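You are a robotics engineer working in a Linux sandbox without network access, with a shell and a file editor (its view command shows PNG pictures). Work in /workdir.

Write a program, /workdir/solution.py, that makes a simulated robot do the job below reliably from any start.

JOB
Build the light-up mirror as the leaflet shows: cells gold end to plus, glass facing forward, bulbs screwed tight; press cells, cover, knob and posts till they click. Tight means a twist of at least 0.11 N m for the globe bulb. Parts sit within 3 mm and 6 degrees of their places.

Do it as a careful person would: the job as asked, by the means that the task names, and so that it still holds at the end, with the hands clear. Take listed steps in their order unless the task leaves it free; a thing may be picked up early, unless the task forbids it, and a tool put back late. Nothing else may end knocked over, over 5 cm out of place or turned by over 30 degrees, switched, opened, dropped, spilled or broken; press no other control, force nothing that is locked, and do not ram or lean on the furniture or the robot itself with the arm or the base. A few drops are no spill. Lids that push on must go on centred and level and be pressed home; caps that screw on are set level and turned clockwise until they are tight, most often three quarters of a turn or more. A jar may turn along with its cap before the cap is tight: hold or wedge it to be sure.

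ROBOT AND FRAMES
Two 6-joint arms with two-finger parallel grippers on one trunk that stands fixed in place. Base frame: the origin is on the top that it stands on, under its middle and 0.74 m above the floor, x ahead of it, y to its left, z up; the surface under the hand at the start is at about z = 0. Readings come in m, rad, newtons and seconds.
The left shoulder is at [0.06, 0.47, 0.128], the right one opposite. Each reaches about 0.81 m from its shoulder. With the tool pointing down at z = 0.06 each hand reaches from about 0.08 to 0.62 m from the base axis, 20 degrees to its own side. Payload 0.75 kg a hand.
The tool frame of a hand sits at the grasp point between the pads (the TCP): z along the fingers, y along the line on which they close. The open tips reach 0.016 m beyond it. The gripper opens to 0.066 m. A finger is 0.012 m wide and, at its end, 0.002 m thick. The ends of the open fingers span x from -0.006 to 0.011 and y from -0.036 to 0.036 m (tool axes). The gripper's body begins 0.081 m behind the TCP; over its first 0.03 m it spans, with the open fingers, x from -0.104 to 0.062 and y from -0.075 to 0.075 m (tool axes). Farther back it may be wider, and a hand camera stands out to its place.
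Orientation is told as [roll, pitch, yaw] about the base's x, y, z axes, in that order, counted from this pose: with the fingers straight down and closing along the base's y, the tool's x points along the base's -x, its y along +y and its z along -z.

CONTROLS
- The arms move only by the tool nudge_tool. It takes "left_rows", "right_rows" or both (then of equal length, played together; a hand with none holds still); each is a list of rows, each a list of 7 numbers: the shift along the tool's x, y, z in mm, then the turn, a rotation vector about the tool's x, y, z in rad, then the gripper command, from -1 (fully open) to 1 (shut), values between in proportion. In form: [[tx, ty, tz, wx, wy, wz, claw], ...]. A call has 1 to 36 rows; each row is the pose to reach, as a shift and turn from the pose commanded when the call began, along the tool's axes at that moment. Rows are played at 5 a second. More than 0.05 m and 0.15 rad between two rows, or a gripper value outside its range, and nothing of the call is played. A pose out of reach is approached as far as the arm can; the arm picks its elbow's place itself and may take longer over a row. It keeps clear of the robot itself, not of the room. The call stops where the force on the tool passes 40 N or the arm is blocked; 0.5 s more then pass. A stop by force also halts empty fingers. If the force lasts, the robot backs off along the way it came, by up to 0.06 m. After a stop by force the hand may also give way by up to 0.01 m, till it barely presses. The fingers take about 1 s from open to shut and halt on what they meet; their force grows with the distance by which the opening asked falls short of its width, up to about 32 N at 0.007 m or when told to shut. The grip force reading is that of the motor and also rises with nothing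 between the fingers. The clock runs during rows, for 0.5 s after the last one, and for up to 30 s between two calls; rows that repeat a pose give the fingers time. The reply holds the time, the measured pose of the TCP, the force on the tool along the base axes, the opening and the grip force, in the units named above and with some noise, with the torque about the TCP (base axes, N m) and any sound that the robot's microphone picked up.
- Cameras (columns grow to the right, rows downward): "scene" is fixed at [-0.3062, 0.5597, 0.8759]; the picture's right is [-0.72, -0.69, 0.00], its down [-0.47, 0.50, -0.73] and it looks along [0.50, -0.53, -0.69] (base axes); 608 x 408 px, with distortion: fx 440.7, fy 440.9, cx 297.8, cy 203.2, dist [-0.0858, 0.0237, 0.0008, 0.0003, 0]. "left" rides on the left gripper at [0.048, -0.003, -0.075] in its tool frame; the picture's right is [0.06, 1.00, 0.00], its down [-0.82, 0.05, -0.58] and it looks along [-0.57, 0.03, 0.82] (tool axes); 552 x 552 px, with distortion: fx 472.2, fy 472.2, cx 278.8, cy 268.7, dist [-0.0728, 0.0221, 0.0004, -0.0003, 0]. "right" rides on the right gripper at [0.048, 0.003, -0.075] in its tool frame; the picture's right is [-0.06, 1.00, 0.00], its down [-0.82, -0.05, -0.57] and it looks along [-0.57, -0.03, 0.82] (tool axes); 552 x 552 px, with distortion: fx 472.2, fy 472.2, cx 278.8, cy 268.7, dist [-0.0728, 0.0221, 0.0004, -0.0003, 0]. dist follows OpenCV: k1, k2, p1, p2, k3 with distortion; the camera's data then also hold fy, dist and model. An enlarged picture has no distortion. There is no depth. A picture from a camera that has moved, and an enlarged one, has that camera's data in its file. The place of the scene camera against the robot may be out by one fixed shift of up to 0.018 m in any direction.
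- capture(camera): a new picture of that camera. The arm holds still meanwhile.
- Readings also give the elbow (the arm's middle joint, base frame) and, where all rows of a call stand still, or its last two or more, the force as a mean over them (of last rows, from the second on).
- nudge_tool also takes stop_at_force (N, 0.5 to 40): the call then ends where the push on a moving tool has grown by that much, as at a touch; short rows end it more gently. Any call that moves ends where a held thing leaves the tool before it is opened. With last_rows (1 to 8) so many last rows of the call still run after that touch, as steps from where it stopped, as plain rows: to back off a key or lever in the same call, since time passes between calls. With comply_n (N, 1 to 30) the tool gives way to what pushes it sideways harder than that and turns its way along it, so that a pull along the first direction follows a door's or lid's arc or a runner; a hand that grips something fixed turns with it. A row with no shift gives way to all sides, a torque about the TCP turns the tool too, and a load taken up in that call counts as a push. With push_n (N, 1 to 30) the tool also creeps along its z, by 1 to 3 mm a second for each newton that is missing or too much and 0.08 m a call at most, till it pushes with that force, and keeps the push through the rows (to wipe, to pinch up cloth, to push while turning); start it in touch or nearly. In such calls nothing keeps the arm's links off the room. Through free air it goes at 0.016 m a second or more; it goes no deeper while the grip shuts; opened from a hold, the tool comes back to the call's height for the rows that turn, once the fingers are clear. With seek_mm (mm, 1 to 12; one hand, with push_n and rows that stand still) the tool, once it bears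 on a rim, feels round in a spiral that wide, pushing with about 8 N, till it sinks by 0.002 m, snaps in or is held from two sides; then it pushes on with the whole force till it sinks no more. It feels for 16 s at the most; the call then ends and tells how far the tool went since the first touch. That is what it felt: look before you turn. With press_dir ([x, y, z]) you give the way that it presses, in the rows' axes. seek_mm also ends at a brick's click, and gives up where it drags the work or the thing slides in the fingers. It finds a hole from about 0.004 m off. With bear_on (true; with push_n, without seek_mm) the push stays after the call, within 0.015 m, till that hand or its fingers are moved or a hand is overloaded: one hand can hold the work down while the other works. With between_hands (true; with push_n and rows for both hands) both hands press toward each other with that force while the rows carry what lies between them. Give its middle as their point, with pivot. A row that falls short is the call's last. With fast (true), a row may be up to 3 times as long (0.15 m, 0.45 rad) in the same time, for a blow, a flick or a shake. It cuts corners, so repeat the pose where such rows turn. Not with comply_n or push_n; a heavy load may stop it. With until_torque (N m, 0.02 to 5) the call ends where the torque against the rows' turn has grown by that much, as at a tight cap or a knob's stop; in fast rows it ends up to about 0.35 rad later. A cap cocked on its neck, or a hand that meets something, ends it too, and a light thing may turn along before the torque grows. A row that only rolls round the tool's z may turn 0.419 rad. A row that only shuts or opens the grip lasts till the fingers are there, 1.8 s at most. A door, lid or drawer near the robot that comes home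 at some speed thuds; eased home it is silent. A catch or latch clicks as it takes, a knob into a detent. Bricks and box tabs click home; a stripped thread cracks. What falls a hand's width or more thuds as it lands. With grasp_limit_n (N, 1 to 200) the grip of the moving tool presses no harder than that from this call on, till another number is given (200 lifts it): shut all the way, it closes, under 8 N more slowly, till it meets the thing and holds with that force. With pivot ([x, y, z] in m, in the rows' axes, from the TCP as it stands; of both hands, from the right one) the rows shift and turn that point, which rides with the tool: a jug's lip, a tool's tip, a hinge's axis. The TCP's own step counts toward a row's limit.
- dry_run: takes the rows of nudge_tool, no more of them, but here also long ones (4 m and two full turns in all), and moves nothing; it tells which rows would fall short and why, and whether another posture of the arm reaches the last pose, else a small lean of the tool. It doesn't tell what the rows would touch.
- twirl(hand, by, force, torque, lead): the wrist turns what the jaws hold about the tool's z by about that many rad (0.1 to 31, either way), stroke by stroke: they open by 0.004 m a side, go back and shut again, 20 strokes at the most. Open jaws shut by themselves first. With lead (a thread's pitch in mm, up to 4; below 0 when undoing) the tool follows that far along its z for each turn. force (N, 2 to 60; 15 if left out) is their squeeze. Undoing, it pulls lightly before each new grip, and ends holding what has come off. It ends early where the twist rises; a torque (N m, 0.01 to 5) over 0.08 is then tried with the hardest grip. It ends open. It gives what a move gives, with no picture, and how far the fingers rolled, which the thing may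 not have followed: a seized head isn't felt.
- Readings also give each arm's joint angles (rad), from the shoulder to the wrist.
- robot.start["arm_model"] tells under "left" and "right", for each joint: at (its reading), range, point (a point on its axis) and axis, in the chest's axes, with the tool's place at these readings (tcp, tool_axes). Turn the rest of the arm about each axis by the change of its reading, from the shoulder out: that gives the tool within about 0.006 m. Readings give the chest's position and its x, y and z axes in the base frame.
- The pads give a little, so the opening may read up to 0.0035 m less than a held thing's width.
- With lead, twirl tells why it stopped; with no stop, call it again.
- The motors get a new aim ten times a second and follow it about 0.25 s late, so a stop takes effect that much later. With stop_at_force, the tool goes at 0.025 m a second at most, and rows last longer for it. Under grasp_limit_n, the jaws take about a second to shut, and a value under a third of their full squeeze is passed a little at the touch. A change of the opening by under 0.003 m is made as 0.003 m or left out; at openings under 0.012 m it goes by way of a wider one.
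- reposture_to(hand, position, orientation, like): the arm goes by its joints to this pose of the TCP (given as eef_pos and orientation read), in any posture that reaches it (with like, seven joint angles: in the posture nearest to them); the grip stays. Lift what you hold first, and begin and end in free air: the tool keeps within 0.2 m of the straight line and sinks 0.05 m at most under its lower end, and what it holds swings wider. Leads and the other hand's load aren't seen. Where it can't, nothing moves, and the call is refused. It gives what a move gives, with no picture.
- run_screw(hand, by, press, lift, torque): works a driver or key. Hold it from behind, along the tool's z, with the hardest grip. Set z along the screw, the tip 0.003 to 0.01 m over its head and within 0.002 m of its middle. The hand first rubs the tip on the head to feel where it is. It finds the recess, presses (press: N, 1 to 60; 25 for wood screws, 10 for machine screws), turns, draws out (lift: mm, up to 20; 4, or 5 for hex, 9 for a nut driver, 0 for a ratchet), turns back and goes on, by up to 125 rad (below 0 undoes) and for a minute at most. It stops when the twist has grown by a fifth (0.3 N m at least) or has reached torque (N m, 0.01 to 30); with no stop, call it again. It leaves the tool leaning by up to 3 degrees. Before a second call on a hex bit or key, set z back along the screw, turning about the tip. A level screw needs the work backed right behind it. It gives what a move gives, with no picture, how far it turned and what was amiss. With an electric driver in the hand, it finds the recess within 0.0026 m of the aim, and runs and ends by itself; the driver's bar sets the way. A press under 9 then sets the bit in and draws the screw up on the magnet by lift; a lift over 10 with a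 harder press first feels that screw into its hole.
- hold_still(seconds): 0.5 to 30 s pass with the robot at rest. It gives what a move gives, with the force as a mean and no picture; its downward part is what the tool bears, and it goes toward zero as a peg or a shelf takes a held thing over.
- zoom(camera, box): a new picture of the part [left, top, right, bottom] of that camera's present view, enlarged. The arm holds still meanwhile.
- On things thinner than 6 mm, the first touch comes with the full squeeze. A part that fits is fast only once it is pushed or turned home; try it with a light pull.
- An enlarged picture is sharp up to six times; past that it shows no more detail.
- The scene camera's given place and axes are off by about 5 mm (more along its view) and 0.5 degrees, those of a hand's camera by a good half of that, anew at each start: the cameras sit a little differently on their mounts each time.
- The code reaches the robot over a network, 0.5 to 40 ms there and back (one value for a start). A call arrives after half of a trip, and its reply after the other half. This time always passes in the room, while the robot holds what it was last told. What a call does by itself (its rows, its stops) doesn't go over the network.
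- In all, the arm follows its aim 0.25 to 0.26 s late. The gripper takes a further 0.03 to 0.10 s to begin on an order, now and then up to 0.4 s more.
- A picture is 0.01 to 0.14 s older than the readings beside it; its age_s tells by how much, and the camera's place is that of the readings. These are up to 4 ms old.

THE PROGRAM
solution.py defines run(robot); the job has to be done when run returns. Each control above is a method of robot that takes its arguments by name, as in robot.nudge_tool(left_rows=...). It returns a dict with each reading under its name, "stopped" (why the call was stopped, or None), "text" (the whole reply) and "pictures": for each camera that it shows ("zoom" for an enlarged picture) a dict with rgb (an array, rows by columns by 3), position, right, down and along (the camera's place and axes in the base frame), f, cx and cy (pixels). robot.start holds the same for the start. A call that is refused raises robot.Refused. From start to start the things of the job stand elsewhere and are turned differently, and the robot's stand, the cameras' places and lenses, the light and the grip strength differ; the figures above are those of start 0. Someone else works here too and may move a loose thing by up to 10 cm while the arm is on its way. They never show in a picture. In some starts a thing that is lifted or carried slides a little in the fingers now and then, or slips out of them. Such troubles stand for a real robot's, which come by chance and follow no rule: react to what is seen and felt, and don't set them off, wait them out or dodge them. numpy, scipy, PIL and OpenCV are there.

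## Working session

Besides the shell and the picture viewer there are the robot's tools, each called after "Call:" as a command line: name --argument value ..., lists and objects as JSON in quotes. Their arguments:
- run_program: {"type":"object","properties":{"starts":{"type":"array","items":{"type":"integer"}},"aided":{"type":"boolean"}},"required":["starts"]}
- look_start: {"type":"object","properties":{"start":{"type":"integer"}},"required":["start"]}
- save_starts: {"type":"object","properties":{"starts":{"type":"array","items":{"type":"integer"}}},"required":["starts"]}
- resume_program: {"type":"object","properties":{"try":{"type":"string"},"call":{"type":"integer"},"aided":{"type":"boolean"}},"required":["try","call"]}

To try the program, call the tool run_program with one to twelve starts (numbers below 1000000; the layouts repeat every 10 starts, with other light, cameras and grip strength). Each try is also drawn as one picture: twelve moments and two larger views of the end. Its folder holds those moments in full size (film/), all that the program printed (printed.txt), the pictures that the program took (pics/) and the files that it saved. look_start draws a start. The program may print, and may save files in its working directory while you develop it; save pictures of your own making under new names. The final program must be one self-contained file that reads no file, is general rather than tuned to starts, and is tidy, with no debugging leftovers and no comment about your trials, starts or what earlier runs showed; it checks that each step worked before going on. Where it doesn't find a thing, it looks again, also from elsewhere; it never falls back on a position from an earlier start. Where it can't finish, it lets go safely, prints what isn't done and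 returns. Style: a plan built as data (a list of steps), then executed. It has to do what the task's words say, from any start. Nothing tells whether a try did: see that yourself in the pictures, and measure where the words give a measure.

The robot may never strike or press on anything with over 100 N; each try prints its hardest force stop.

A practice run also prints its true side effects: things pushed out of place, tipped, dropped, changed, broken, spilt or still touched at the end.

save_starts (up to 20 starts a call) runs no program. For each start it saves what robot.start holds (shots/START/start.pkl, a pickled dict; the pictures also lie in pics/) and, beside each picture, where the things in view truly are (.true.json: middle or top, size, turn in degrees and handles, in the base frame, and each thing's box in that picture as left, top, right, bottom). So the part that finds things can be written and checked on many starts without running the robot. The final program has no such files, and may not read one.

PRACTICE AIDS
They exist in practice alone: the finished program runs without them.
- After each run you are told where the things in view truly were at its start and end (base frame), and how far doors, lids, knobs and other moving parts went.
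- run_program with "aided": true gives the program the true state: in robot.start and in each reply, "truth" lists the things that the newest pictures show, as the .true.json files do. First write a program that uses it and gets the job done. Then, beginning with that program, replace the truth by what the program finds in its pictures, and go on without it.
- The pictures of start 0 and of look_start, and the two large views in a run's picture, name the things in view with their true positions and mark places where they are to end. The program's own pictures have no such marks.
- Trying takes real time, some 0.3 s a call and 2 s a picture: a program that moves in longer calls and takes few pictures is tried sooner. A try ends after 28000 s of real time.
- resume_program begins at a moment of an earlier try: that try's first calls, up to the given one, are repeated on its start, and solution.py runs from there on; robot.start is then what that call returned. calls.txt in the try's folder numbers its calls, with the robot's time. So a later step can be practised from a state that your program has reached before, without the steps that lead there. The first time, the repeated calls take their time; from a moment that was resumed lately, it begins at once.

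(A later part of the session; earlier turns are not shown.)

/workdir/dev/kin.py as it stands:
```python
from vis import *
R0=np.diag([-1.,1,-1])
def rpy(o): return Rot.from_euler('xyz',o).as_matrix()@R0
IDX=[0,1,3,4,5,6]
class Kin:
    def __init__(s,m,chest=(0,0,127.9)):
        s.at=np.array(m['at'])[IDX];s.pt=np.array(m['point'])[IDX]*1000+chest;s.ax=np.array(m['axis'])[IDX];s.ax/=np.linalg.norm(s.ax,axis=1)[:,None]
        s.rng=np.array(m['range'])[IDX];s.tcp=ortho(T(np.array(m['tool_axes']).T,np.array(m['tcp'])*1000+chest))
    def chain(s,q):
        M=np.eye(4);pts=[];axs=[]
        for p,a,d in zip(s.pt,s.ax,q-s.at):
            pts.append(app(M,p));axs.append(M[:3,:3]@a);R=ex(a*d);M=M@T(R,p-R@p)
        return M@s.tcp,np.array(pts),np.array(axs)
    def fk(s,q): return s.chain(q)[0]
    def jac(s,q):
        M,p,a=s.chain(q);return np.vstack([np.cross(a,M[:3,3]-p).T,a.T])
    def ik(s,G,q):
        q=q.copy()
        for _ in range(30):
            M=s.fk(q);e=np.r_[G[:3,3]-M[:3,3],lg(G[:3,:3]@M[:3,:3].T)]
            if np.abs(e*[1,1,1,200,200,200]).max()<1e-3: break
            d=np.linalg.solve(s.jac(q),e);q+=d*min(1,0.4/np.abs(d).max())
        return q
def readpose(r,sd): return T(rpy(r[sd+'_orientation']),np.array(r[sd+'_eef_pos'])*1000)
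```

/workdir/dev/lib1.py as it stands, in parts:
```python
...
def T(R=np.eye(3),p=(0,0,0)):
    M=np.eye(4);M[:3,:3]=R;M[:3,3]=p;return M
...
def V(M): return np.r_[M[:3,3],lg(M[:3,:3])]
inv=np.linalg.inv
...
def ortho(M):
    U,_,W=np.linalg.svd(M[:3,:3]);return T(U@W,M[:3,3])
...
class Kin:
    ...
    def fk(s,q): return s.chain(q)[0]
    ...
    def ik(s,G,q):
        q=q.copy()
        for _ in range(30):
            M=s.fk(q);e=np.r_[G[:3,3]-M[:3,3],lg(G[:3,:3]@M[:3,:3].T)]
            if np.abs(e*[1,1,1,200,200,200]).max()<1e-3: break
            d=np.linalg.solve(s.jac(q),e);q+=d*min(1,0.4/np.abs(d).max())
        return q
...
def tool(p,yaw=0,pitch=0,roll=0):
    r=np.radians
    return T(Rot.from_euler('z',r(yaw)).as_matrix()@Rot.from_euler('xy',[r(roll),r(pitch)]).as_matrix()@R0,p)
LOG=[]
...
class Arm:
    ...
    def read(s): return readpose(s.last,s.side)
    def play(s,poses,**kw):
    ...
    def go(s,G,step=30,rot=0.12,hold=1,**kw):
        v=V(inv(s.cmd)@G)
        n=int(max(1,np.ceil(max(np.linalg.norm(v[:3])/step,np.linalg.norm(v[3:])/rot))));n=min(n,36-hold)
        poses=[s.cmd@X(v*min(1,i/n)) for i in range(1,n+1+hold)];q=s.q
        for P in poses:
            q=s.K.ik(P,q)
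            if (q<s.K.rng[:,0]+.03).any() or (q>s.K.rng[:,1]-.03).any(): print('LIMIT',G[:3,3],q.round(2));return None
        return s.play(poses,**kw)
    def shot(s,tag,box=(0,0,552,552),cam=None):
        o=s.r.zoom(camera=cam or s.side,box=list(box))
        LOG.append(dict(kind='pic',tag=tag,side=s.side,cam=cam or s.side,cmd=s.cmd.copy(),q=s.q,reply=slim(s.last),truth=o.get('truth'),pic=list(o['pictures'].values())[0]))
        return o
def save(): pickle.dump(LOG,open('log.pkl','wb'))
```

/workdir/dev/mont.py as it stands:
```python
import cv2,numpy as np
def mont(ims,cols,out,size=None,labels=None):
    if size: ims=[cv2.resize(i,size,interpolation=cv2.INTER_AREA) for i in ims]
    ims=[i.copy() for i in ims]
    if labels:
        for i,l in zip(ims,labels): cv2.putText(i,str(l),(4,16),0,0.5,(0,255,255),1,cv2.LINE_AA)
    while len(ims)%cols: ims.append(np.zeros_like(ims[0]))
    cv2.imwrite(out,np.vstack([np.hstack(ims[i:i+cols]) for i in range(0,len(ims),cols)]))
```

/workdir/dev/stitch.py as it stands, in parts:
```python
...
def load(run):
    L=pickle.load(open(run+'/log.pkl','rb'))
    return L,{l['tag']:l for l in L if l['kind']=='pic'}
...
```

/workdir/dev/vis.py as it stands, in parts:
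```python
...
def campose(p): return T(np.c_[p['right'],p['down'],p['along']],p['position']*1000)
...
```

```bash
cd /workdir; python -c "
import json
for s in range(10):
    d=json.load(open(f'shots/{s}/pics/000_scene.true.json'))
    d=d if isinstance(d,list) else d.get('things',d)
    print(s,[ (x['name'],) for x in d].__len__(), sorted(set(x['name'] for x in d)))
"; python -c "
import pickle
for s in range(10):
    d=pickle.load(open(f'/workdir/shots/{s}/start.pkl','rb'))
    print(s,d['left_eef_pos'],d['right_eef_pos'],d['pictures']['scene']['position'].round(2), d['pictures']['scene']['rgb'].shape, round(d['pictures']['scene']['f']), d['pictures']['left']['rgb'].shape, round(d['pictures']['left']['f']), d['chest position'])
"
```

```text
0 15 ['battery cover', 'blue cell', 'bulb holder', 'bulb rail', 'dimmer knob', 'frame holder', 'globe bulb', 'grooved post', 'mirror panel', 'round magnifier']
1 15 ['battery cover', 'blue cell', 'bulb holder', 'bulb rail', 'dimmer knob', 'frame holder', 'globe bulb', 'grooved post', 'mirror panel', 'round magnifier']
2 15 ['battery cover', 'blue cell', 'bulb holder', 'bulb rail', 'dimmer knob', 'frame holder', 'globe bulb', 'grooved post', 'mirror panel', 'round magnifier']
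3 15 ['battery cover', 'blue cell', 'bulb holder', 'bulb rail', 'dimmer knob', 'frame holder', 'globe bulb', 'grooved post', 'mirror panel', 'round magnifier']
4 15 ['battery cover', 'blue cell', 'bulb holder', 'bulb rail', 'dimmer knob', 'frame holder', 'globe bulb', 'grooved post', 'mirror panel', 'round magnifier']
5 16 ['battery cover', 'blue cell', 'bulb holder', 'bulb rail', 'dimmer knob', 'frame holder', 'globe bulb', 'grooved post', 'mirror leaflet', 'mirror panel', 'round magnifier']
6 16 ['battery cover', 'blue cell', 'bulb holder', 'bulb rail', 'dimmer knob', 'frame holder', 'globe bulb', 'grooved post', 'mirror leaflet', 'mirror panel', 'round magnifier']
7 15 ['battery cover', 'blue cell', 'bulb holder', 'bulb rail', 'dimmer knob', 'frame holder', 'globe bulb', 'grooved post', 'mirror panel', 'round magnifier']
8 15 ['battery cover', 'blue cell', 'bulb holder', 'bulb rail', 'dimmer knob', 'frame holder', 'globe bulb', 'grooved post', 'mirror panel', 'round magnifier']
9 15 ['battery cover', 'blue cell', 'bulb holder', 'bulb rail', 'dimmer knob', 'frame holder', 'globe bulb', 'grooved post', 'mirror panel', 'round magnifier']
0 [0.3954, 0.4714, 0.2032] [0.2969, -0.4408, 0.3436] [-0.31  0.56  0.88] (408, 608, 3) 441 (552, 552, 3) 472 [0.0001, -0.0002, 0.1279]
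1 [0.3953, 0.4693, 0.203] [0.3367, -0.387, 0.3256] [-0.42  0.59  0.75] (408, 608, 3) 488 (552, 552, 3) 472 [0.0001, 0.0, 0.128]
2 [0.397, 0.4696, 0.2897] [0.3369, -0.4653, 0.2941] [-0.37 -0.48  0.89] (408, 608, 3) 416 (552, 552, 3) 472 [-0.0002, 0.0, 0.1281]
3 [0.3961, 0.4695, 0.2512] [0.4023, -0.4236, 0.2568] [-0.55 -0.69  1.08] (408, 608, 3) 512 (552, 552, 3) 472 [0.0001, -0.0001, 0.128]
4 [0.3958, 0.4699, 0.2032] [0.3214, -0.395, 0.3276] [-0.24  0.56  0.9 ] (408, 608, 3) 441 (552, 552, 3) 472 [0.0001, 0.0001, 0.128]
5 [0.3956, 0.4696, 0.2037] [0.3572, -0.3693, 0.3073] [-0.33  0.54  0.86] (408, 608, 3) 447 (552, 552, 3) 472 [-0.0, -0.0, 0.1279]
6 [0.3964, 0.4696, 0.2789] [0.3011, -0.3304, 0.2853] [-0.33 -0.42  0.84] (408, 608, 3) 393 (552, 552, 3) 472 [0.0, 0.0001, 0.1279]
7 [0.3968, 0.4697, 0.2835] [0.3025, -0.3676, 0.2886] [-0.36 -0.62  0.65] (408, 608, 3) 483 (552, 552, 3) 472 [0.0001, -0.0, 0.128]
8 [0.3964, 0.4697, 0.2533] [0.3492, -0.4385, 0.2586] [-0.32  0.59  0.84] (408, 608, 3) 427 (552, 552, 3) 472 [-0.0001, 0.0002, 0.128]
9 [0.3953, 0.4696, 0.2035] [0.3308, -0.4127, 0.3306] [-0.23 -0.4   0.97] (408, 608, 3) 374 (552, 552, 3) 472 [0.0002, 0.0001, 0.128]
```

```bash
cd /workdir; python -c "
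import sys;sys.path.insert(0,'dev')
import pickle,cv2
from mont import *
S=pickle.load(open('dev/S004.pkl','rb'))
ims=[S[k]['rgb'][::-1,::-1,::-1] for k in ('r1','r2','r7','l0','l1','l2')]
mont(ims,3,'m1.png',(620,620),('r1','r2','r7','l0','l1','l2'))
"; tail -30 dev/r004/solution.py; cat dev/r004/printed.txt | tail -30 | cut -c1-300
```

```text
    def shot(s,tag,box=None):
        o=s.r.capture(camera=s.side) if box is None else s.r.zoom(camera=s.side,box=box)
        LOG.append(dict(kind='pic',tag=tag,side=s.side,cmd=s.cmd.copy(),reply={k:v for k,v in s.last.items() if k!='pictures'},pic=list(o['pictures'].values())[0]))
        return o
def save(): pickle.dump(LOG,open('log.pkl','wb'))
def tiles(A,tag,n=2):
    A.go(A.cmd,hold=3)
    A.shot(tag,[0,0,552,552])
    w=552//n
    for i in range(n):
        for j in range(n):
            A.shot(tag+f'_{i}{j}',[j*w,i*w,(j+1)*w,(i+1)*w])
def run(robot):
    R=Arm(robot,'right');L=Arm(robot,'left')
    LOG.append(dict(kind='start',reply=robot.start))
    R.go(tool([0.18,-0.30,0.25],90))
    for k,(p,y,pi) in enumerate((([0.18,-0.30,0.22],90,12),([0.11,-0.29,0.08],90,0),([0.17,-0.2,0.16],45,10),([0.18,-0.07,0.22],90,22),([0.18,-0.1,0.14],90,0),([0.17,0.04,0.09],90,10),([0.18,-0.08,0.07],90,10),([0.16,-0.03,0.16],30,15))):
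        o=R.go(tool(p,y,pi));tiles(R,f'r{k}')
    R.go(tool([0.18,-0.07,0.22],90,22))
    for c in (-0.5,0,0.5,1,-1):
        R.claw=c;R.go(R.cmd,hold=6);R.shot(f'rf{c}',[0,0,552,552])
    R.go(tool([0.2,0.05,0.2],90,-10));tiles(R,'r8')
    R.go(tool([0.2,-0.3,0.25],45))
    L.go(tool([0.35,0.45,0.30],0))
    for k,(p,y,pi) in enumerate((([0.18,0.30,0.30],-90,18),([0.12,0.25,0.26],0,10),([0.23,0.25,0.2],0,0),([0.24,0.27,0.2],-90,0),([0.17,0.2,0.2],-20,15),([0.18,0.07,0.24],-90,20),([0.2,0.12,0.12],-90,10))):
        o=L.go(tool(p,y,pi));tiles(L,f'l{k}')
    L.go(tool([0.18,0.07,0.22],-90,22))
    for c in (-0.5,0,0.5,1,-1):
        L.claw=c;L.go(L.cmd,hold=6);L.shot(f'lf{c}',[0,0,552,552])
    save()
```

View /workdir/m1.png

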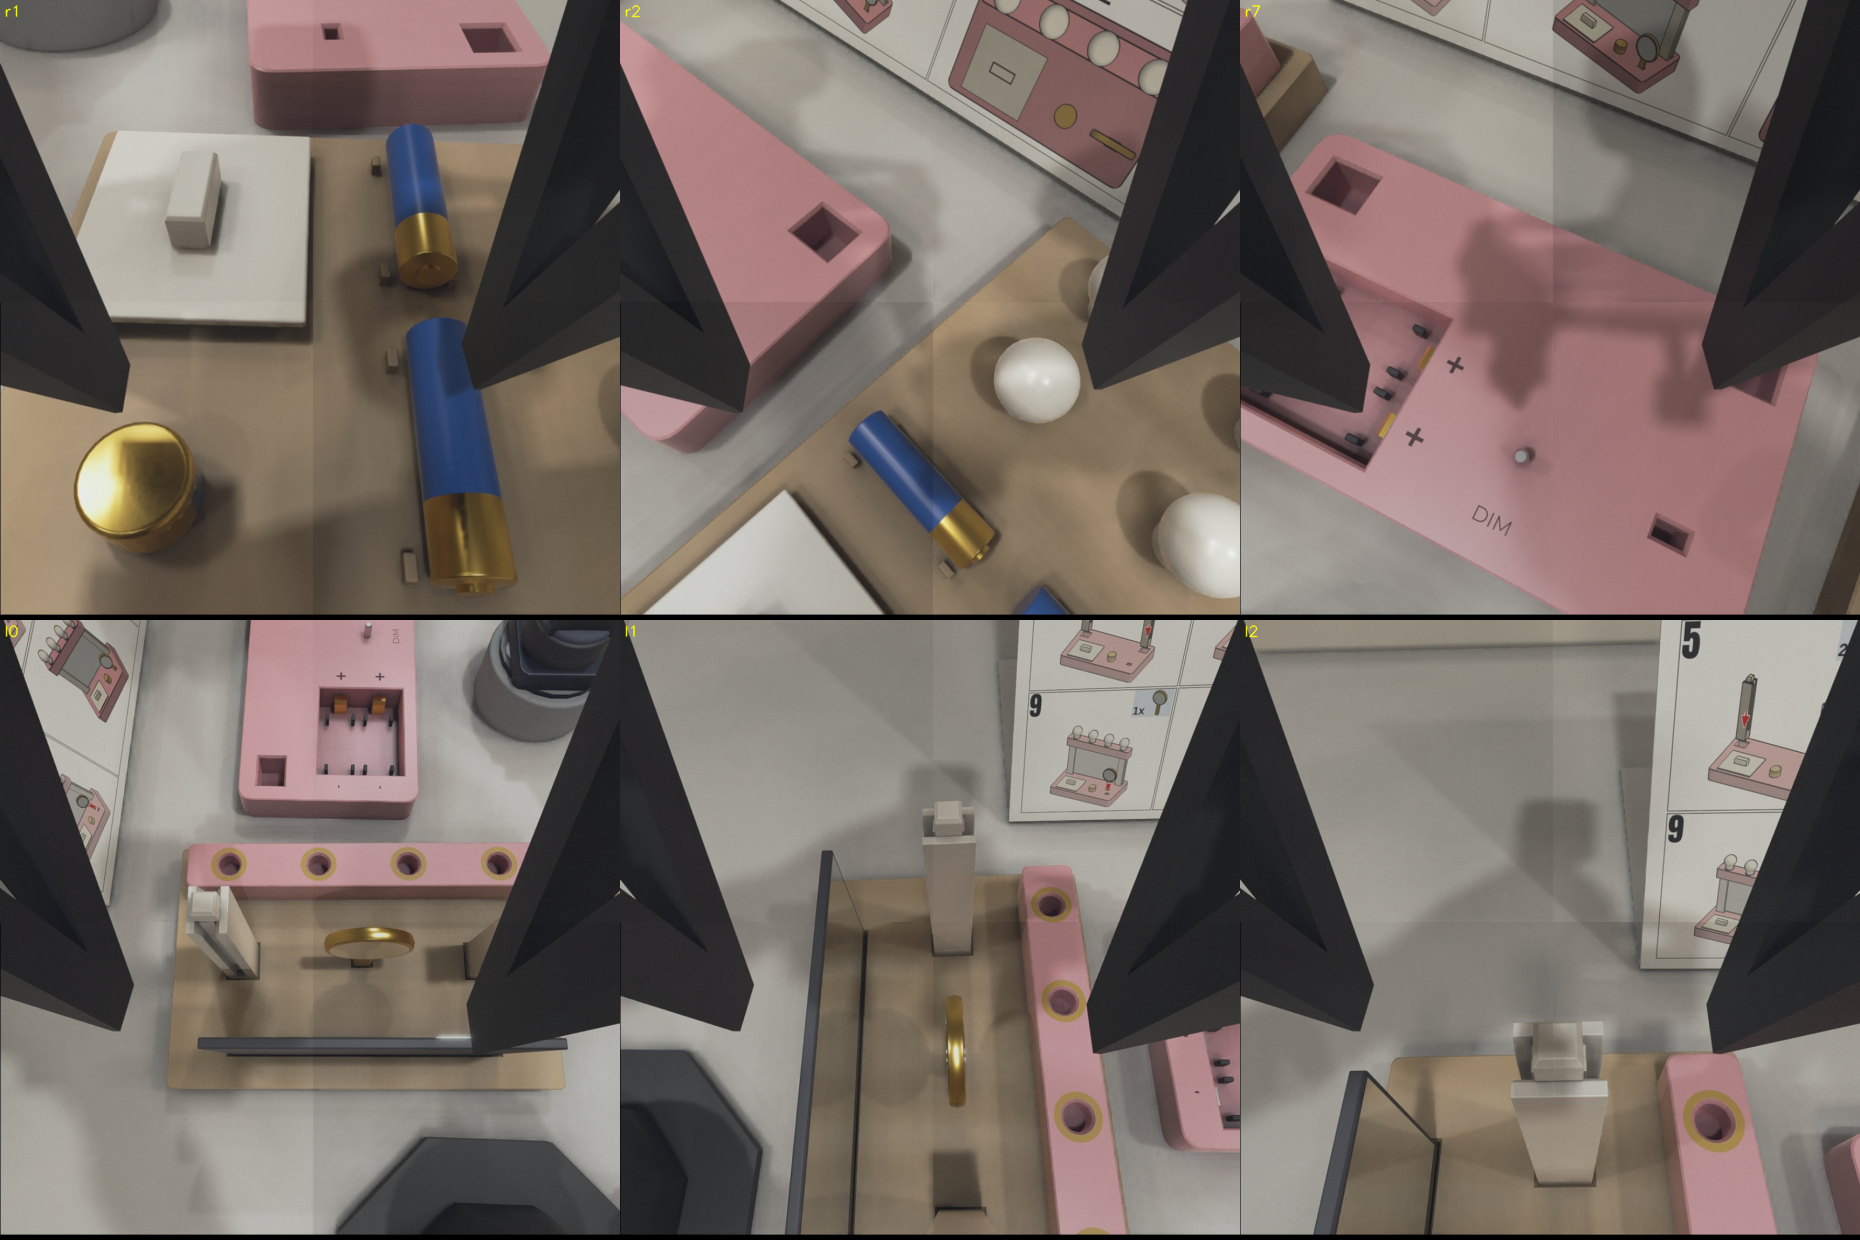

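```bash
cd /workdir; cat > dev/reach.py <<'E'
import sys;sys.path.insert(0,'dev')
from lib1 import *
np.set_printoptions(precision=3,suppress=True,linewidth=170)
d=pickle.load(open('shots/0/start.pkl','rb'))
K=Kin(d['arm_model']['left']);print(K.rng.T);print(K.pt);print(K.ax);print(K.tcp,K.at)
for pitch in (0,-5,-10,-20,-30):
  out=[]
  for z in (20,60,100,130,160,190,210,230,260,290,320):
    q=K.at.copy();best=None;lo=None
    for r in range(250,800,4):
        G=tool((60+r,470,z),0,pitch);q2=K.ik(G,q if best else K.at)
        ok=np.abs(K.fk(q2)-G).max()<.01 and (q2>K.rng[:,0]).all() and (q2<K.rng[:,1]).all()
        if ok: best=r;q=q2;lo=lo or r
        elif best: break
    out.append((z,lo,best))
  print(pitch,out,q)
for s in range(10):
    import json
    t=json.load(open(f'shots/{s}/pics/000_scene.true.json'))
    print(s,[(x['name'][:7],int(x['centre'][0]*1000),int(x['centre'][1]*1000),x['yaw']) for x in t if x['name'] in('frame holder','bulb holder','blue cell','mirror panel','round magnifier','mirror leaflet')])
E
python dev/reach.py
```

```text
[[-3.054 -1.815  0.035 -3.054 -1.833 -3.054]
 [ 3.054  1.222  3.107  3.054  2.199  3.054]]
[[ 60.  470.   79.9]
 [ 60.  470.  127.9]
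 [ 99.6 470.1 431.2]
 [298.7 470.6 412.3]
 [398.3 470.8 402.9]
 [396.7 471.  298.1]]
[[ 0.     0.    -1.   ]
 [-0.002  1.     0.   ]
 [-0.002  1.     0.   ]
 [-0.996 -0.003  0.095]
 [-0.002  1.     0.002]
 [ 0.014 -0.002  1.   ]]
[[ -1.     -0.     -0.014 395.4  ]
 [ -0.      1.      0.002 471.2  ]
 [  0.014   0.002  -1.    203.1  ]
 [  0.      0.      0.      1.   ]] [-0.002 -0.066  1.732 -0.002  1.491 -0.003]
0 [(20, 250, 598), (60, 250, 590), (100, 250, 578), (130, 250, 570), (160, 250, 558), (190, 250, 546), (210, 250, 534), (230, 250, 522), (260, 250, 506), (290, 250, 482), (320, 250, 458)] [ 0.     0.569  0.395  0.     2.179 -0.001]
-5 [(20, 250, 614), (60, 250, 606), (100, 250, 598), (130, 250, 586), (160, 250, 574), (190, 250, 562), (210, 250, 550), (230, 250, 542), (260, 250, 522), (290, 250, 502), (320, 250, 478)] [ 0.     0.601  0.337  0.     2.117 -0.001]
-10 [(20, 250, 630), (60, 250, 626), (100, 250, 614), (130, 250, 606), (160, 250, 594), (190, 250, 582), (210, 250, 570), (230, 250, 558), (260, 250, 542), (290, 250, 522), (320, 250, 498)] [ 0.     0.623  0.305  0.     2.04  -0.001]
-20 [(20, 250, 666), (60, 250, 662), (100, 250, 650), (130, 250, 642), (160, 250, 630), (190, 250, 618), (210, 250, 610), (230, 250, 598), (260, 250, 582), (290, 250, 562), (320, 250, 538)] [ 0.     0.62   0.346  0.     1.827 -0.001]
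-30 [(20, 250, 698), (60, 250, 694), (100, 250, 686), (130, 250, 678), (160, 250, 666), (190, 250, 658), (210, 250, 646), (230, 250, 638), (260, 250, 622), (290, 250, 602), (320, 250, 582)] [ 0.     0.67   0.31   0.     1.639 -0.001]Traceback (most recent call last):
  File "/workdir/dev/reach.py", line 20, in <module>
    print(s,[(x['name'][:7],int(x['centre'][0]*1000),int(x['centre'][1]*1000),x['yaw']) for x in t if x['name'] in('frame holder','bulb holder','blue cell','mirror panel','round magnifier','mirror leaflet')])
                                                                                                      ~^^^^^^^^
TypeError: string indices must be integers, not 'str'
```

```bash
cd /workdir; python -c "
import sys;sys.path.insert(0,'dev')
import cv2
from mont import *
ims=[cv2.imread(f'shots/{s}/pics/000_scene.png') for s in range(10)]
mont(ims,4,'m1.png',(480,322),range(10))
"
```

```text
(no output)
```

View /workdir/m1.png

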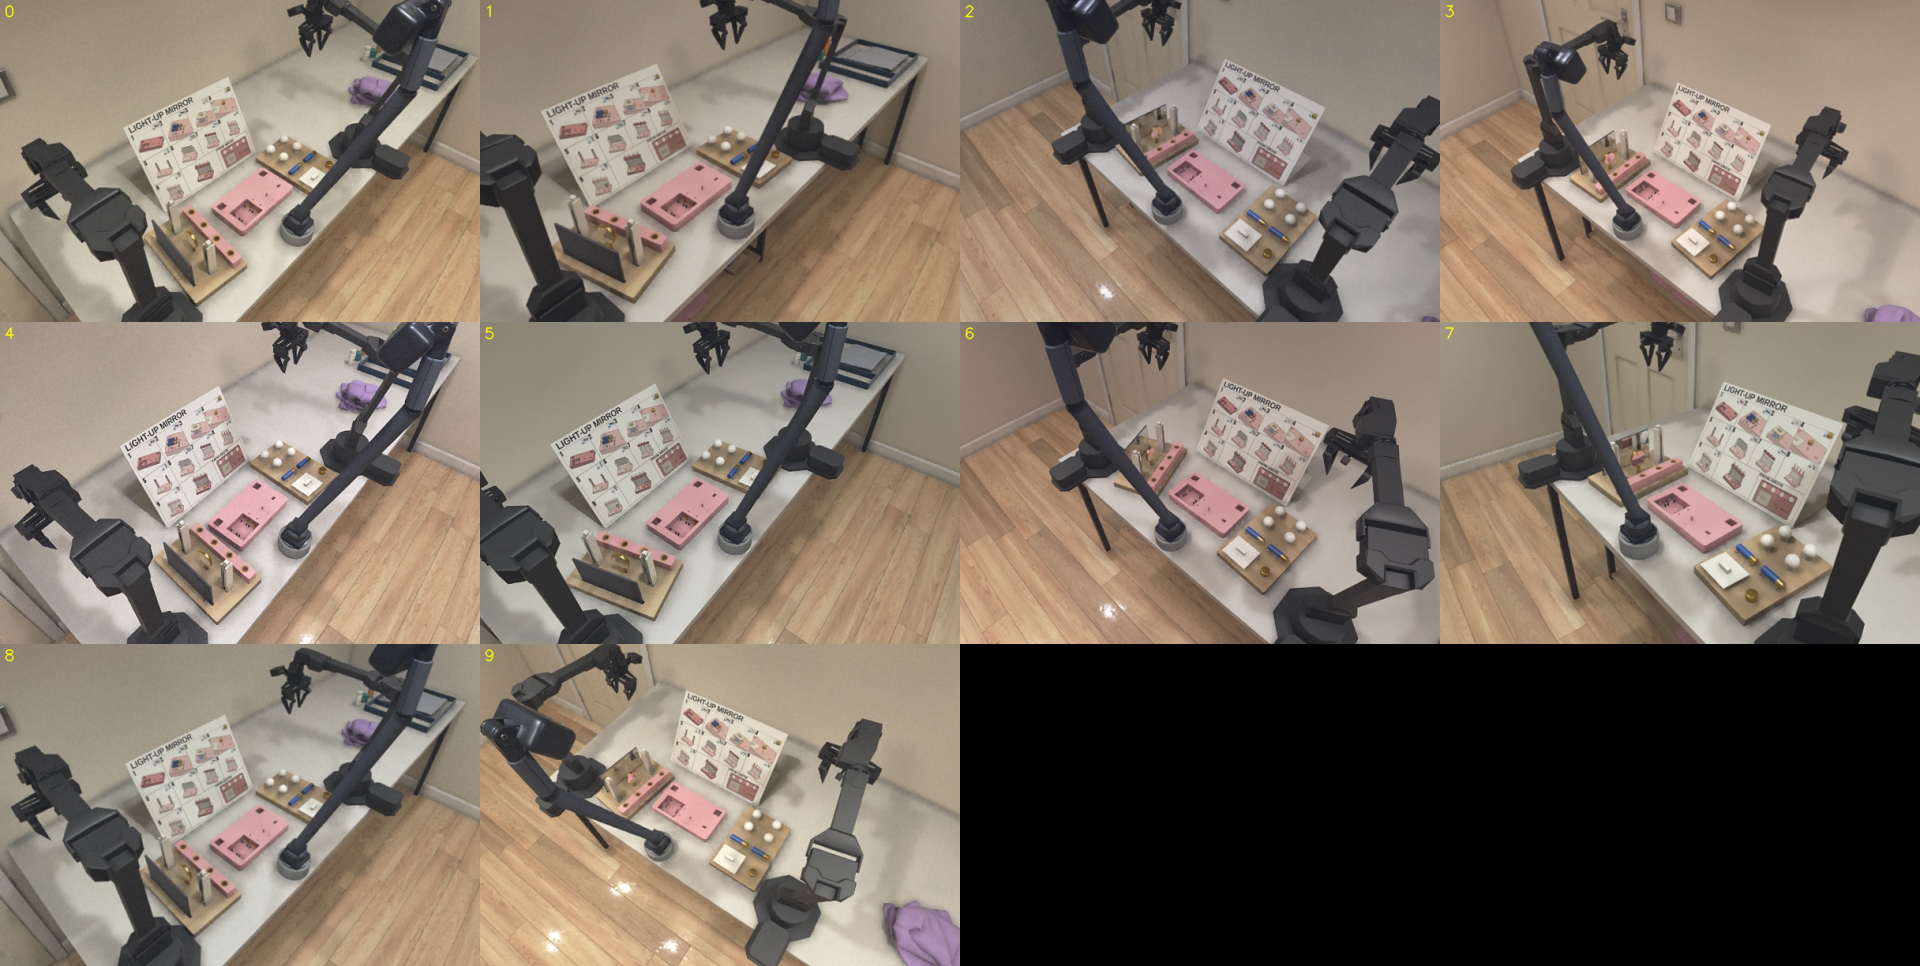

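```bash
cd /workdir
cat dev/lib1.py > solution.py; cat >> solution.py <<'E'
def run(robot):
    R=Arm(robot,'right');L=Arm(robot,'left')
    LOG.append(dict(kind='start',reply=robot.start))
    L.go(tool([300,380,280],-30));L.go(tool([200,130,200],-90));L.go(tool([200,110,110],-90),hold=3)
    R.go(tool([230,-260,240],90,-30));R.go(tool([200,-160,170],90,-50),hold=3)
    for yaw in (-90,-45,0):
        for c in (-1,0.75):
            L.claw=c;L.go(tool([200,110,110],yaw),hold=8);R.shot(f'g{yaw}_{c}')
    L.go(tool([200,110,110],50),hold=3);R.shot('g50')
    L.go(tool([200,110,110],-90),hold=3)
    R.go(tool([200,-300,200],90,-20))
    K=L.K
    for P in (tool([221,100,190],-90,-20),tool([221,-100,200],-90,-25),tool([221,0,280],-90,-20)):
        L.go(P,hold=3);q0=K.ik(P,L.q)
        up=K.ik(T(p=(0,0,10))@P,q0)-q0;sg=np.where(np.abs(up)>.002,np.sign(up),1);print(up.round(4))
        for amp,n,hold in ((.025,4,2),(.015,2,2),(.025,8,1)):
            out=[]
            for k in range(5):
                d=sg*np.maximum(np.abs(up)*1.5,amp);d[[1,2]]*=1.6
                qs=[q0+d]*3+[q0+d*(1-i/n) for i in range(1,n+1)]+[q0]*hold
                L.play([K.fk(q) for q in qs]);e=L.read()[:3,3]-P[:3,3];lag=q0-L.q
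                L.go(T(p=(0,0,-8))@P,step=3,hold=1);e2=L.read()[:3,3]-P[:3,3]
                out.append(np.r_[e,e2-e,lag*1000])
            print(amp,n,np.mean(out,0).round(1),'\n    ',np.std(out,0).round(2))
    save()
E
sed -i 's/^LOG=\[\]/LOG=[];np.set_printoptions(suppress=True,linewidth=170)/' solution.py
```

```text
(no output)
```

Call:
run_program --starts '[2]'

```text
start 2: the program ran to its end; ended at 216 s after 114 calls; force stops 0; side effects: none; picture: runs/009_start2/film.png
truly, at the start (base frame, m): mirror panel middle [0.184, 0.314, 0.066], turned -6.0 degrees; bulb rail middle [0.171, 0.19, 0.04], turned -6.0 degrees; round magnifier middle [0.178, 0.252, 0.055], turned -6.0 degrees; blue cell middle [0.166, -0.229, 0.031], turned -90.0 degrees; blue cell middle [0.165, -0.315, 0.031], turned -90.0 degrees; battery cover middle [0.091, -0.237, 0.033], turned -90.0 degrees; dimmer knob middle [0.091, -0.327, 0.031], turned -90.0 degrees; grooved post middle [0.093, 0.261, 0.084], turned -96.0 degrees; grooved post middle [0.262, 0.243, 0.084], turned -96.0 degrees; globe bulb middle [0.224, -0.233, 0.035], turned -90.0 degrees; globe bulb middle [0.224, -0.313, 0.035], turned -90.0 degrees; globe bulb middle [0.284, -0.233, 0.035], turned -90.0 degrees; globe bulb middle [0.284, -0.313, 0.035], turned -90.0 degrees; bulb holder middle [0.179, -0.272, 0.014], turned -90.0 degrees; frame holder middle [0.178, 0.252, 0.012], turned -96.0 degrees
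truly, at the end (base frame, m): mirror panel middle [0.184, 0.314, 0.066], turned -6.0 degrees; bulb rail middle [0.171, 0.19, 0.04], turned -6.0 degrees; round magnifier middle [0.178, 0.252, 0.055], turned -6.0 degrees; blue cell middle [0.166, -0.229, 0.031], turned -90.0 degrees; blue cell middle [0.165, -0.315, 0.031], turned -90.0 degrees; battery cover middle [0.091, -0.237, 0.033], turned -90.0 degrees; dimmer knob middle [0.091, -0.327, 0.031], turned -90.0 degrees; grooved post middle [0.093, 0.261, 0.084], turned -96.0 degrees; grooved post middle [0.262, 0.243, 0.084], turned -96.0 degrees; globe bulb middle [0.224, -0.233, 0.035], turned -90.0 degrees; globe bulb middle [0.224, -0.313, 0.035], turned -90.0 degrees; globe bulb middle [0.284, -0.233, 0.035], turned -90.0 degrees; globe bulb middle [0.284, -0.313, 0.035], turned -90.0 degrees; bulb holder middle [0.179, -0.272, 0.014], turned -90.0 degrees; mirror plinth middle [0.176, 0.0, 0.021], turned -90.0 degrees; mirror leaflet middle [0.446, 0.0, 0.133], turned -90.0 degrees
[-0.     -0.0052 -0.0278 -0.003   0.0324  0.0066]
0.025 4 [  0.    1.   -0.6   0.6  -0.4  -7.3  -7.5   1.3  -1.5  20.1  -0.6 -11.1] 
     [0.57 0.56 1.38 0.35 0.65 1.59 1.77 1.4  3.92 3.2  2.05 3.59]
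0.015 2 [ 0.1  0.4 -0.8  0.3  0.  -7.2 -7.  -0.6  0.1 18.  -0.4 -8.2] 
     [0.35 0.66 0.42 0.3  0.47 0.65 1.44 1.76 2.79 0.76 2.49 1.58]
0.025 8 [ 0.3  0.9 -0.2  0.1  0.  -7.7 -7.3  2.2 -1.4 20.5  0.7 -9.8] 
     [0.43 0.2  0.34 0.39 0.37 0.47 1.56 1.18 1.54 2.37 1.66 3.39]
[-0.      0.0071 -0.0458 -0.0015  0.0384  0.0056]
0.025 4 [  0.3  -1.8 -21.    0.3   0.4  -8.   -5.3 -38.6   8.1  15.4  -9.4  -6.6] 
     [0.56 0.59 0.52 0.41 0.38 0.65 0.86 3.62 5.81 1.39 3.2  3.57]
0.015 2 [  0.4  -1.3 -18.7   0.2   0.2  -9.   -4.3 -30.9   0.4  13.8  -3.1  -2.3] 
     [0.62 0.54 2.14 0.19 0.33 1.37 0.85 3.45 6.19 3.1  4.91 2.37]
0.025 8 [  0.1  -1.7 -21.2   0.5   0.3  -7.1  -5.1 -36.1   2.4  13.7  -4.7  -3. ] 
     [0.3  0.66 0.2  0.27 0.82 1.25 0.95 3.29 5.47 1.67 2.6  3.73]
[-0.      0.0108 -0.0505 -0.0004  0.0394  0.0051]
0.025 4 [ -0.1  -3.9 -14.4   0.3   0.1  -8.2  -8.6 -28.8   1.4  13.7  -3.3  -6.1] 
     [0.34 0.37 0.26 0.3  0.55 0.53 0.55 1.94 3.52 0.65 3.76 2.03]
0.015 2 [ -0.4  -4.5 -13.9   0.2   0.4  -8.2 -10.2 -29.6   3.9  15.5  -2.8  -6.1] 
     [0.34 0.52 0.81 0.4  0.53 1.12 0.99 2.01 4.04 1.92 1.27 1.81]
0.025 8 [ -0.2  -4.  -14.5   0.3   0.1  -7.9  -9.1 -26.9  -2.4  14.5   1.2  -4.5] 
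     [0.27 0.41 0.37 0.29 0.49 0.44 1.3  1.62 3.27 2.47 2.49 2.08]
```

```bash
cd /workdir; cp runs/009_start2/log.pkl dev/log009.pkl; cat > /tmp/a.py <<'E'
import sys;sys.path.insert(0,'dev')
from kin import *;import pickle
from mont import *
np.set_printoptions(precision=3,suppress=True,linewidth=170)
L=pickle.load(open('dev/log009.pkl','rb'))
P=[l for l in L if l['kind']=='pic']
mont([p['pic']['rgb'][::-1,::-1,::-1] for p in P if p['tag'] in('g-90_-1','g-90_0.75','g-45_0.75','g0_-1','g0_0.75','g50')],3,'m1.png')
K=Kin(L[0]['reply']['arm_model']['left'])
G=[l for l in L if l['kind']=='go' and l['side']=='left']
lag=np.array([l['qc']-l['q'] for l in G]);tau=np.array([K.jac(l['q']).T@np.r_[np.array(l['reply']['left_ft_force'])/1000,l['reply']['left_wrist_torque']] for l in G])
for j in range(6):
    c=np.polyfit(lag[:,j],tau[:,j],1);print(j,c,np.std(tau[:,j]-np.polyval(c,lag[:,j])),np.std(tau[:,j]))
E
python /tmp/a.py
```

```text
0 [-9.579 -0.24 ] 0.3793372998996189 0.3802109427321807
1 [-12.217  -1.105] 0.5968549799413315 0.6282455746454697
2 [-184.722   -2.743] 1.7795036087740912 2.03894077701
3 [-2.893  0.164] 0.11080648986951834 0.11125418956377951
4 [224.256  -1.573] 1.74380237603302 1.998853856981133
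5 [3.785 0.034] 0.03937449205056653 0.04225295970639687
```

View /workdir/m1.png

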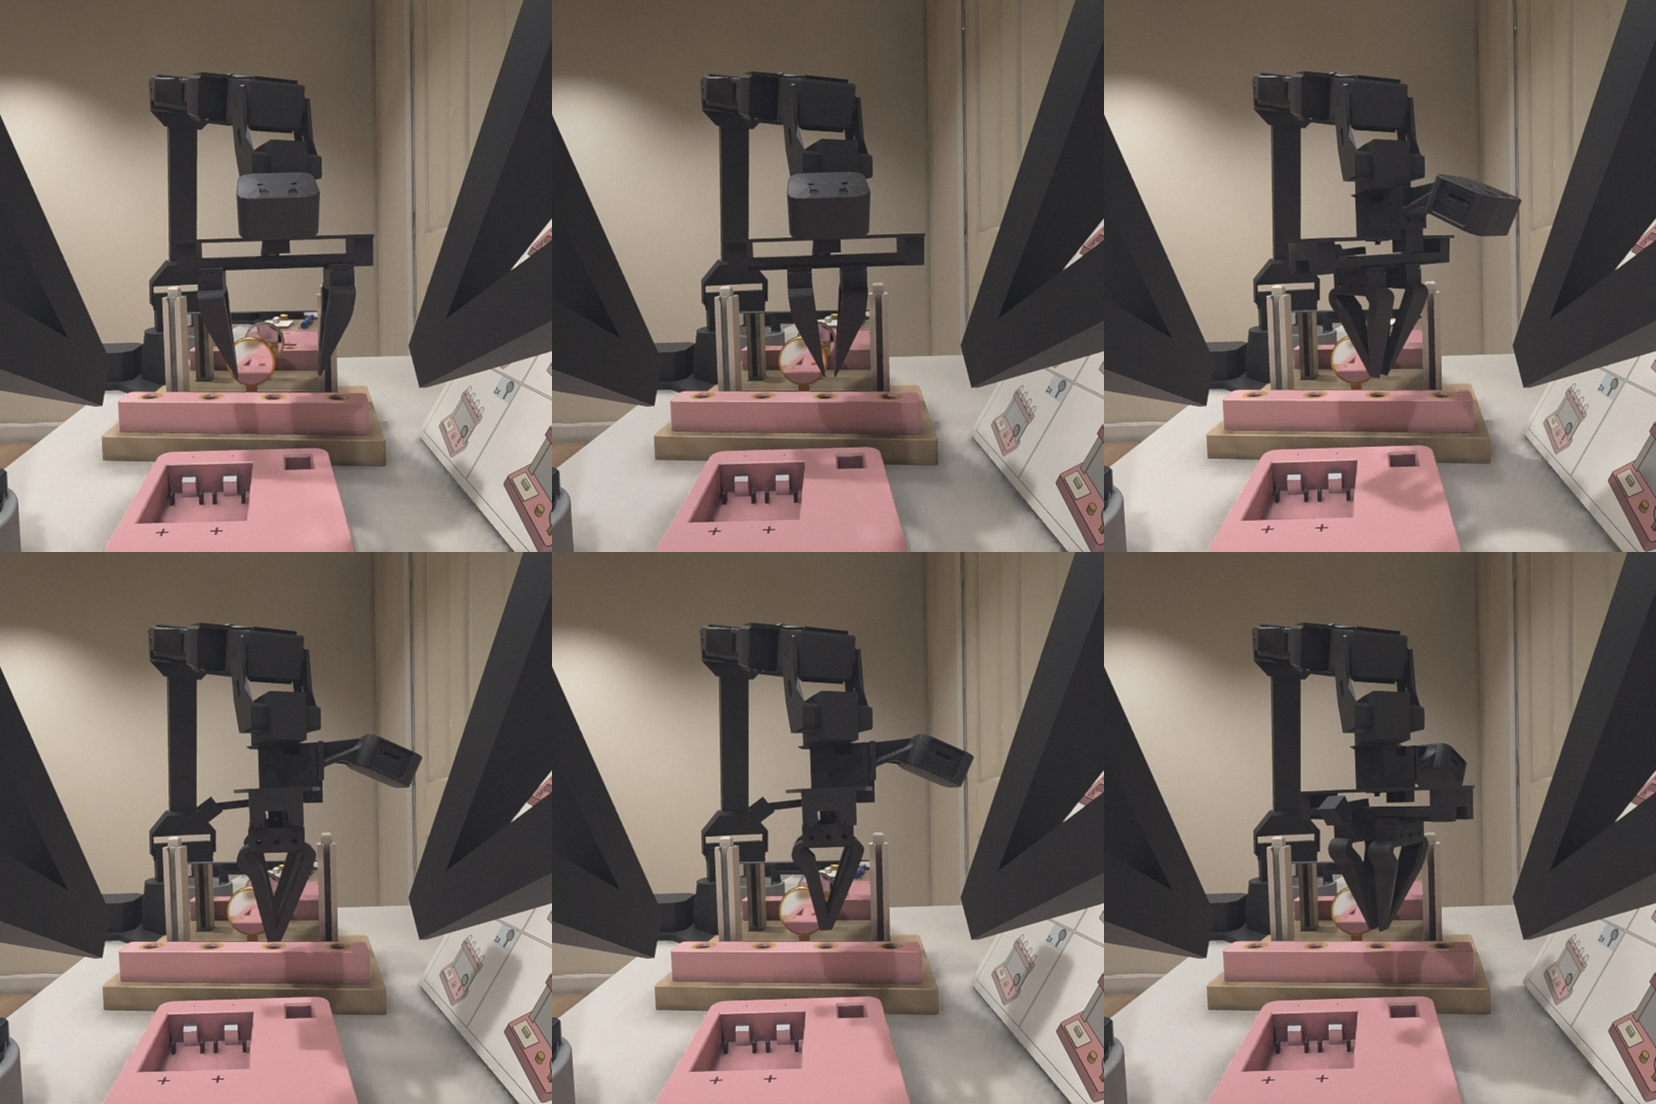

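```bash
cd /workdir
cat > /tmp/a.py <<'E'
import sys;sys.path.insert(0,'dev')
from kin import *;import pickle,glob
np.set_printoptions(precision=1,suppress=True,linewidth=170)
for f in sorted(glob.glob('runs/*/log.pkl')+glob.glob('dev/r005*/log.pkl')):
    L=pickle.load(open(f,'rb'))
    d=pickle.load(open('shots/0/start.pkl','rb'))
    st=[l for l in L if l['kind']=='start']
    if st and 'arm_model' in st[0]['reply']: d=st[0]['reply']
    for sd in('left','right'):
        K=Kin(d['arm_model'][sd]);rows=[];prev=None
        for l in L:
            if l.get('side')!=sd or 'cmd' not in l or sd+'_eef_pos' not in l['reply']: continue
            r=l['reply'];q=K.ik(readpose(r,sd),np.array(r[sd+'_joint angles'])[IDX]);c=l['cmd'].copy()
            if np.abs(c[:3,3]).max()<2: c[:3,3]*=1000
            qc=K.ik(c,q)
            if prev is not None and np.abs(qc-q).max()<.07:
                p=K.chain(q)[1];rows.append((q-prev,qc-q,np.hypot(*(p[4]-p[1])[:2]),np.hypot(*(p[4]-p[2])[:2])))
            prev=q
        if len(rows)<12: continue
        dq,lag,r2,r3=map(np.array,zip(*rows));s=''
        for j in range(6):
            for k in (1,-1):
                m=dq[:,j]*k>.06
                s+=f'{np.median(lag[m,j])*1e3:5.0f}({np.std(lag[m,j])*1e3:2.0f})' if m.sum()>1 else '         '
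            s+=' |'
        print(f[5:14],sd[0],s)
        if 'r005_0' in f or '009' in f:
            for k in (1,-1):
                m=dq[:,1]*k>.06;o=np.argsort(r2[m]);print('    ',[(int(a),int(b*1e3)) for a,b in zip(r2[m][o],lag[m,1][o])][:24])
E
python /tmp/a.py
```

```text
005_0/log r    -2( 1)   -3( 1) |   -9(11)  -25( 2) |    3( 2)   -5( 9) |   12( 0)    7( 1) |   -6( 0)   -6( 1) |   -1( 3)   -5( 2) |
     [(393, 0), (469, -6), (481, -29), (498, -10)]
     [(392, -23), (398, -27), (417, -24)]
003_start r    -1( 5)   -1( 5) |   -2( 3)   -2( 6) |    6( 3)  -11( 5) |                   |    2(24)   -5( 2) |   -1( 3)   -3( 4) |
004_start l    -4( 3)   -8( 2) |   -1( 3)   -7(11) |    2( 7)  -11( 6) |   14( 0)    8( 3) |    4( 4)   -5( 4) |   -2( 5)  -11( 3) |
004_start r     1( 6)   -6( 5) |    1( 5)  -14(14) |    5( 4)   -4( 6) |   18( 2)   11( 2) |    2( 4)   -6( 3) |   -4( 4)   -4( 1) |
005_start r    -2( 1)   -3( 1) |   -9(11)  -25( 2) |    3( 2)   -5( 9) |   12( 0)    7( 1) |   -6( 0)   -6( 1) |   -1( 3)   -5( 2) |
006_start l    -4( 4)   -1( 7) |   -0( 2)  -13(12) |   -3( 5)   -5( 0) |                   |                   |   -2( 3)  -12( 2) |
006_start r    -4( 4)   -6( 4) |   -3( 5)  -15(10) |   -2( 5)   -3( 0) |                   |                   |    3( 3)   -7( 1) |
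006_start l    -5( 2)   -7( 7) |   -4( 2)  -11(11) |   -3( 1)  -10( 6) |                   |                   |   -3( 1)   -8( 2) |
006_start r              1( 4) |   -1( 1)  -13( 7) |    2( 1)  -15( 6) |                   |                   |    5( 2)   -3( 2) |
008_start r    -2( 3)          |   -2( 3)          |  -12( 6)          |                   |             5( 1) |                   |
009_start l    -5( 1)          |   -0( 4)  -26( 2) |    4( 3)  -12( 1) |                   |    2( 3)   -0( 1) |   -1( 2)  -11( 2) |
     [(366, 1), (386, 0), (513, -6)]
     [(347, -23), (441, -28)]
```

```bash
cd /workdir; cat > /tmp/a.py <<'E'
import sys;sys.path.insert(0,'dev')
from kin import *;import pickle,glob
np.set_printoptions(precision=2,suppress=True,linewidth=170)
L=pickle.load(open('dev/log009.pkl','rb'));d=L[0]['reply'];last=None
m0=inv(readpose(d,'right'))@ortho(campose(d['pictures']['right']));print(m0[:3],d['pictures']['right']['position'],d['pictures']['right']['right'])
for l in L:
    if l['kind']=='go': last=l['reply']
    if l['kind']=='pic':
        print(V(inv(readpose(last,'right'))@ortho(campose(l['pic']))@inv(m0))*[1,1,1,1e3,1e3,1e3],last['right_eef_pos'],last['right_orientation'],np.array(last['right_joint angles']).tolist())
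L=pickle.load(open('dev/r005_0/log.pkl','rb'));d=pickle.load(open('shots/0/start.pkl','rb'));m0=inv(readpose(d,'right'))@ortho(campose(d['pictures']['right']))
for l in [l for l in L if l['kind']=='pic' and l['side']=='right'][:40:3]:
    print(V(inv(readpose(l['reply'],'right'))@ortho(campose(l['pic']))@inv(m0))*[1,1,1,1e3,1e3,1e3],l['tag'])
print(last.keys())
E
python /tmp/a.py
```

```text
[[ -0.06  -0.82  -0.57  47.14]
 [  1.    -0.05  -0.04   2.74]
 [  0.    -0.58   0.82 -74.59]] [ 0.29 -0.46  0.37] [ 0.07  1.   -0.  ]
[ 1.11 -0.35  0.32 -0.3   1.08 -1.3 ] [0.1999, -0.1621, 0.1697] [-0.016, -0.864, 1.581] [0.846, -0.401, 0.0, 2.412, 0.965, 0.651, -1.384]
[ 1.31 -0.36  0.21  2.03 -0.06  0.15] [0.1998, -0.1621, 0.1693] [-0.014, -0.862, 1.582] [0.846, -0.401, 0.0, 2.414, 0.967, 0.651, -1.384]
[ 0.93 -0.6   0.    2.37  0.72 -0.1 ] [0.1996, -0.1623, 0.1688] [-0.012, -0.862, 1.58] [0.846, -0.401, 0.0, 2.416, 0.967, 0.649, -1.384]
[ 1.1  -0.6  -0.12  0.54  1.2  -0.94] [0.1995, -0.1621, 0.1686] [-0.012, -0.862, 1.578] [0.846, -0.401, 0.0, 2.416, 0.967, 0.649, -1.384]
[ 1.05 -0.61 -0.17 -0.46 -0.41 -1.11] [0.1994, -0.1622, 0.1683] [-0.012, -0.86, 1.577] [0.846, -0.401, 0.0, 2.416, 0.967, 0.649, -1.384]
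[ 1.07 -0.68 -0.15 -0.11 -0.18 -0.78] [0.1994, -0.1622, 0.1682] [-0.011, -0.86, 1.577] [0.846, -0.401, 0.0, 2.416, 0.967, 0.649, -1.384]
[ 1.14 -0.77 -0.36 -0.27  0.02 -0.58] [0.1993, -0.162, 0.168] [-0.011, -0.86, 1.577] [0.846, -0.4, 0.0, 2.417, 0.967, 0.649, -1.384]
[-0.56  0.4   0.46 -1.78 -0.56  1.1 ] big
[-0.13 -0.37  0.38 -0.83 -0.36  0.15] big
[-1.53 -0.38 -0.08 -1.23 -0.2   0.45] big
[-1.71 -0.35  0.2  -2.17 -0.71  0.04] big
[-1.54 -1.09 -0.04 -0.61 -0.64  0.15] big
[-1.4  -0.21  0.15 -2.68 -2.37  1.7 ] big
[-1.57 -0.36 -0.11 -1.04 -0.03  1.4 ] big
[-1.23 -1.22  0.11 -1.6  -2.57  0.37] big
[-0.96 -1.28  0.04 -1.21 -2.11  1.15] big
[-1.51 -0.9  -0.26 -1.54 -1.63  1.17] rest
[-1.59 -0.75 -0.04 -2.15 -0.08  0.52] small
[-1.93 -0.44 -0.13 -2.52 -0.55  1.78] small
[-2.08 -0.7   0.02 -0.86 -0.5   1.75] small
[-1.82 -0.89  0.13 -1.59 -1.22  0.17] small
dict_keys(['stopped', 'clock', 'left_eef_pos', 'left_orientation', 'left_ft_force', 'left_wrist_torque', 'left_width', 'left_gripper_force', 'left_joint angles', 'left_elbow', 'right_eef_pos', 'right_orientation', 'right_ft_force', 'right_wrist_torque', 'right_width', 'right_gripper_force', 'right_joint angles', 'right_elbow', "left joints allow a turn about the tool's z of", 'chest position', 'chest axes'])
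```

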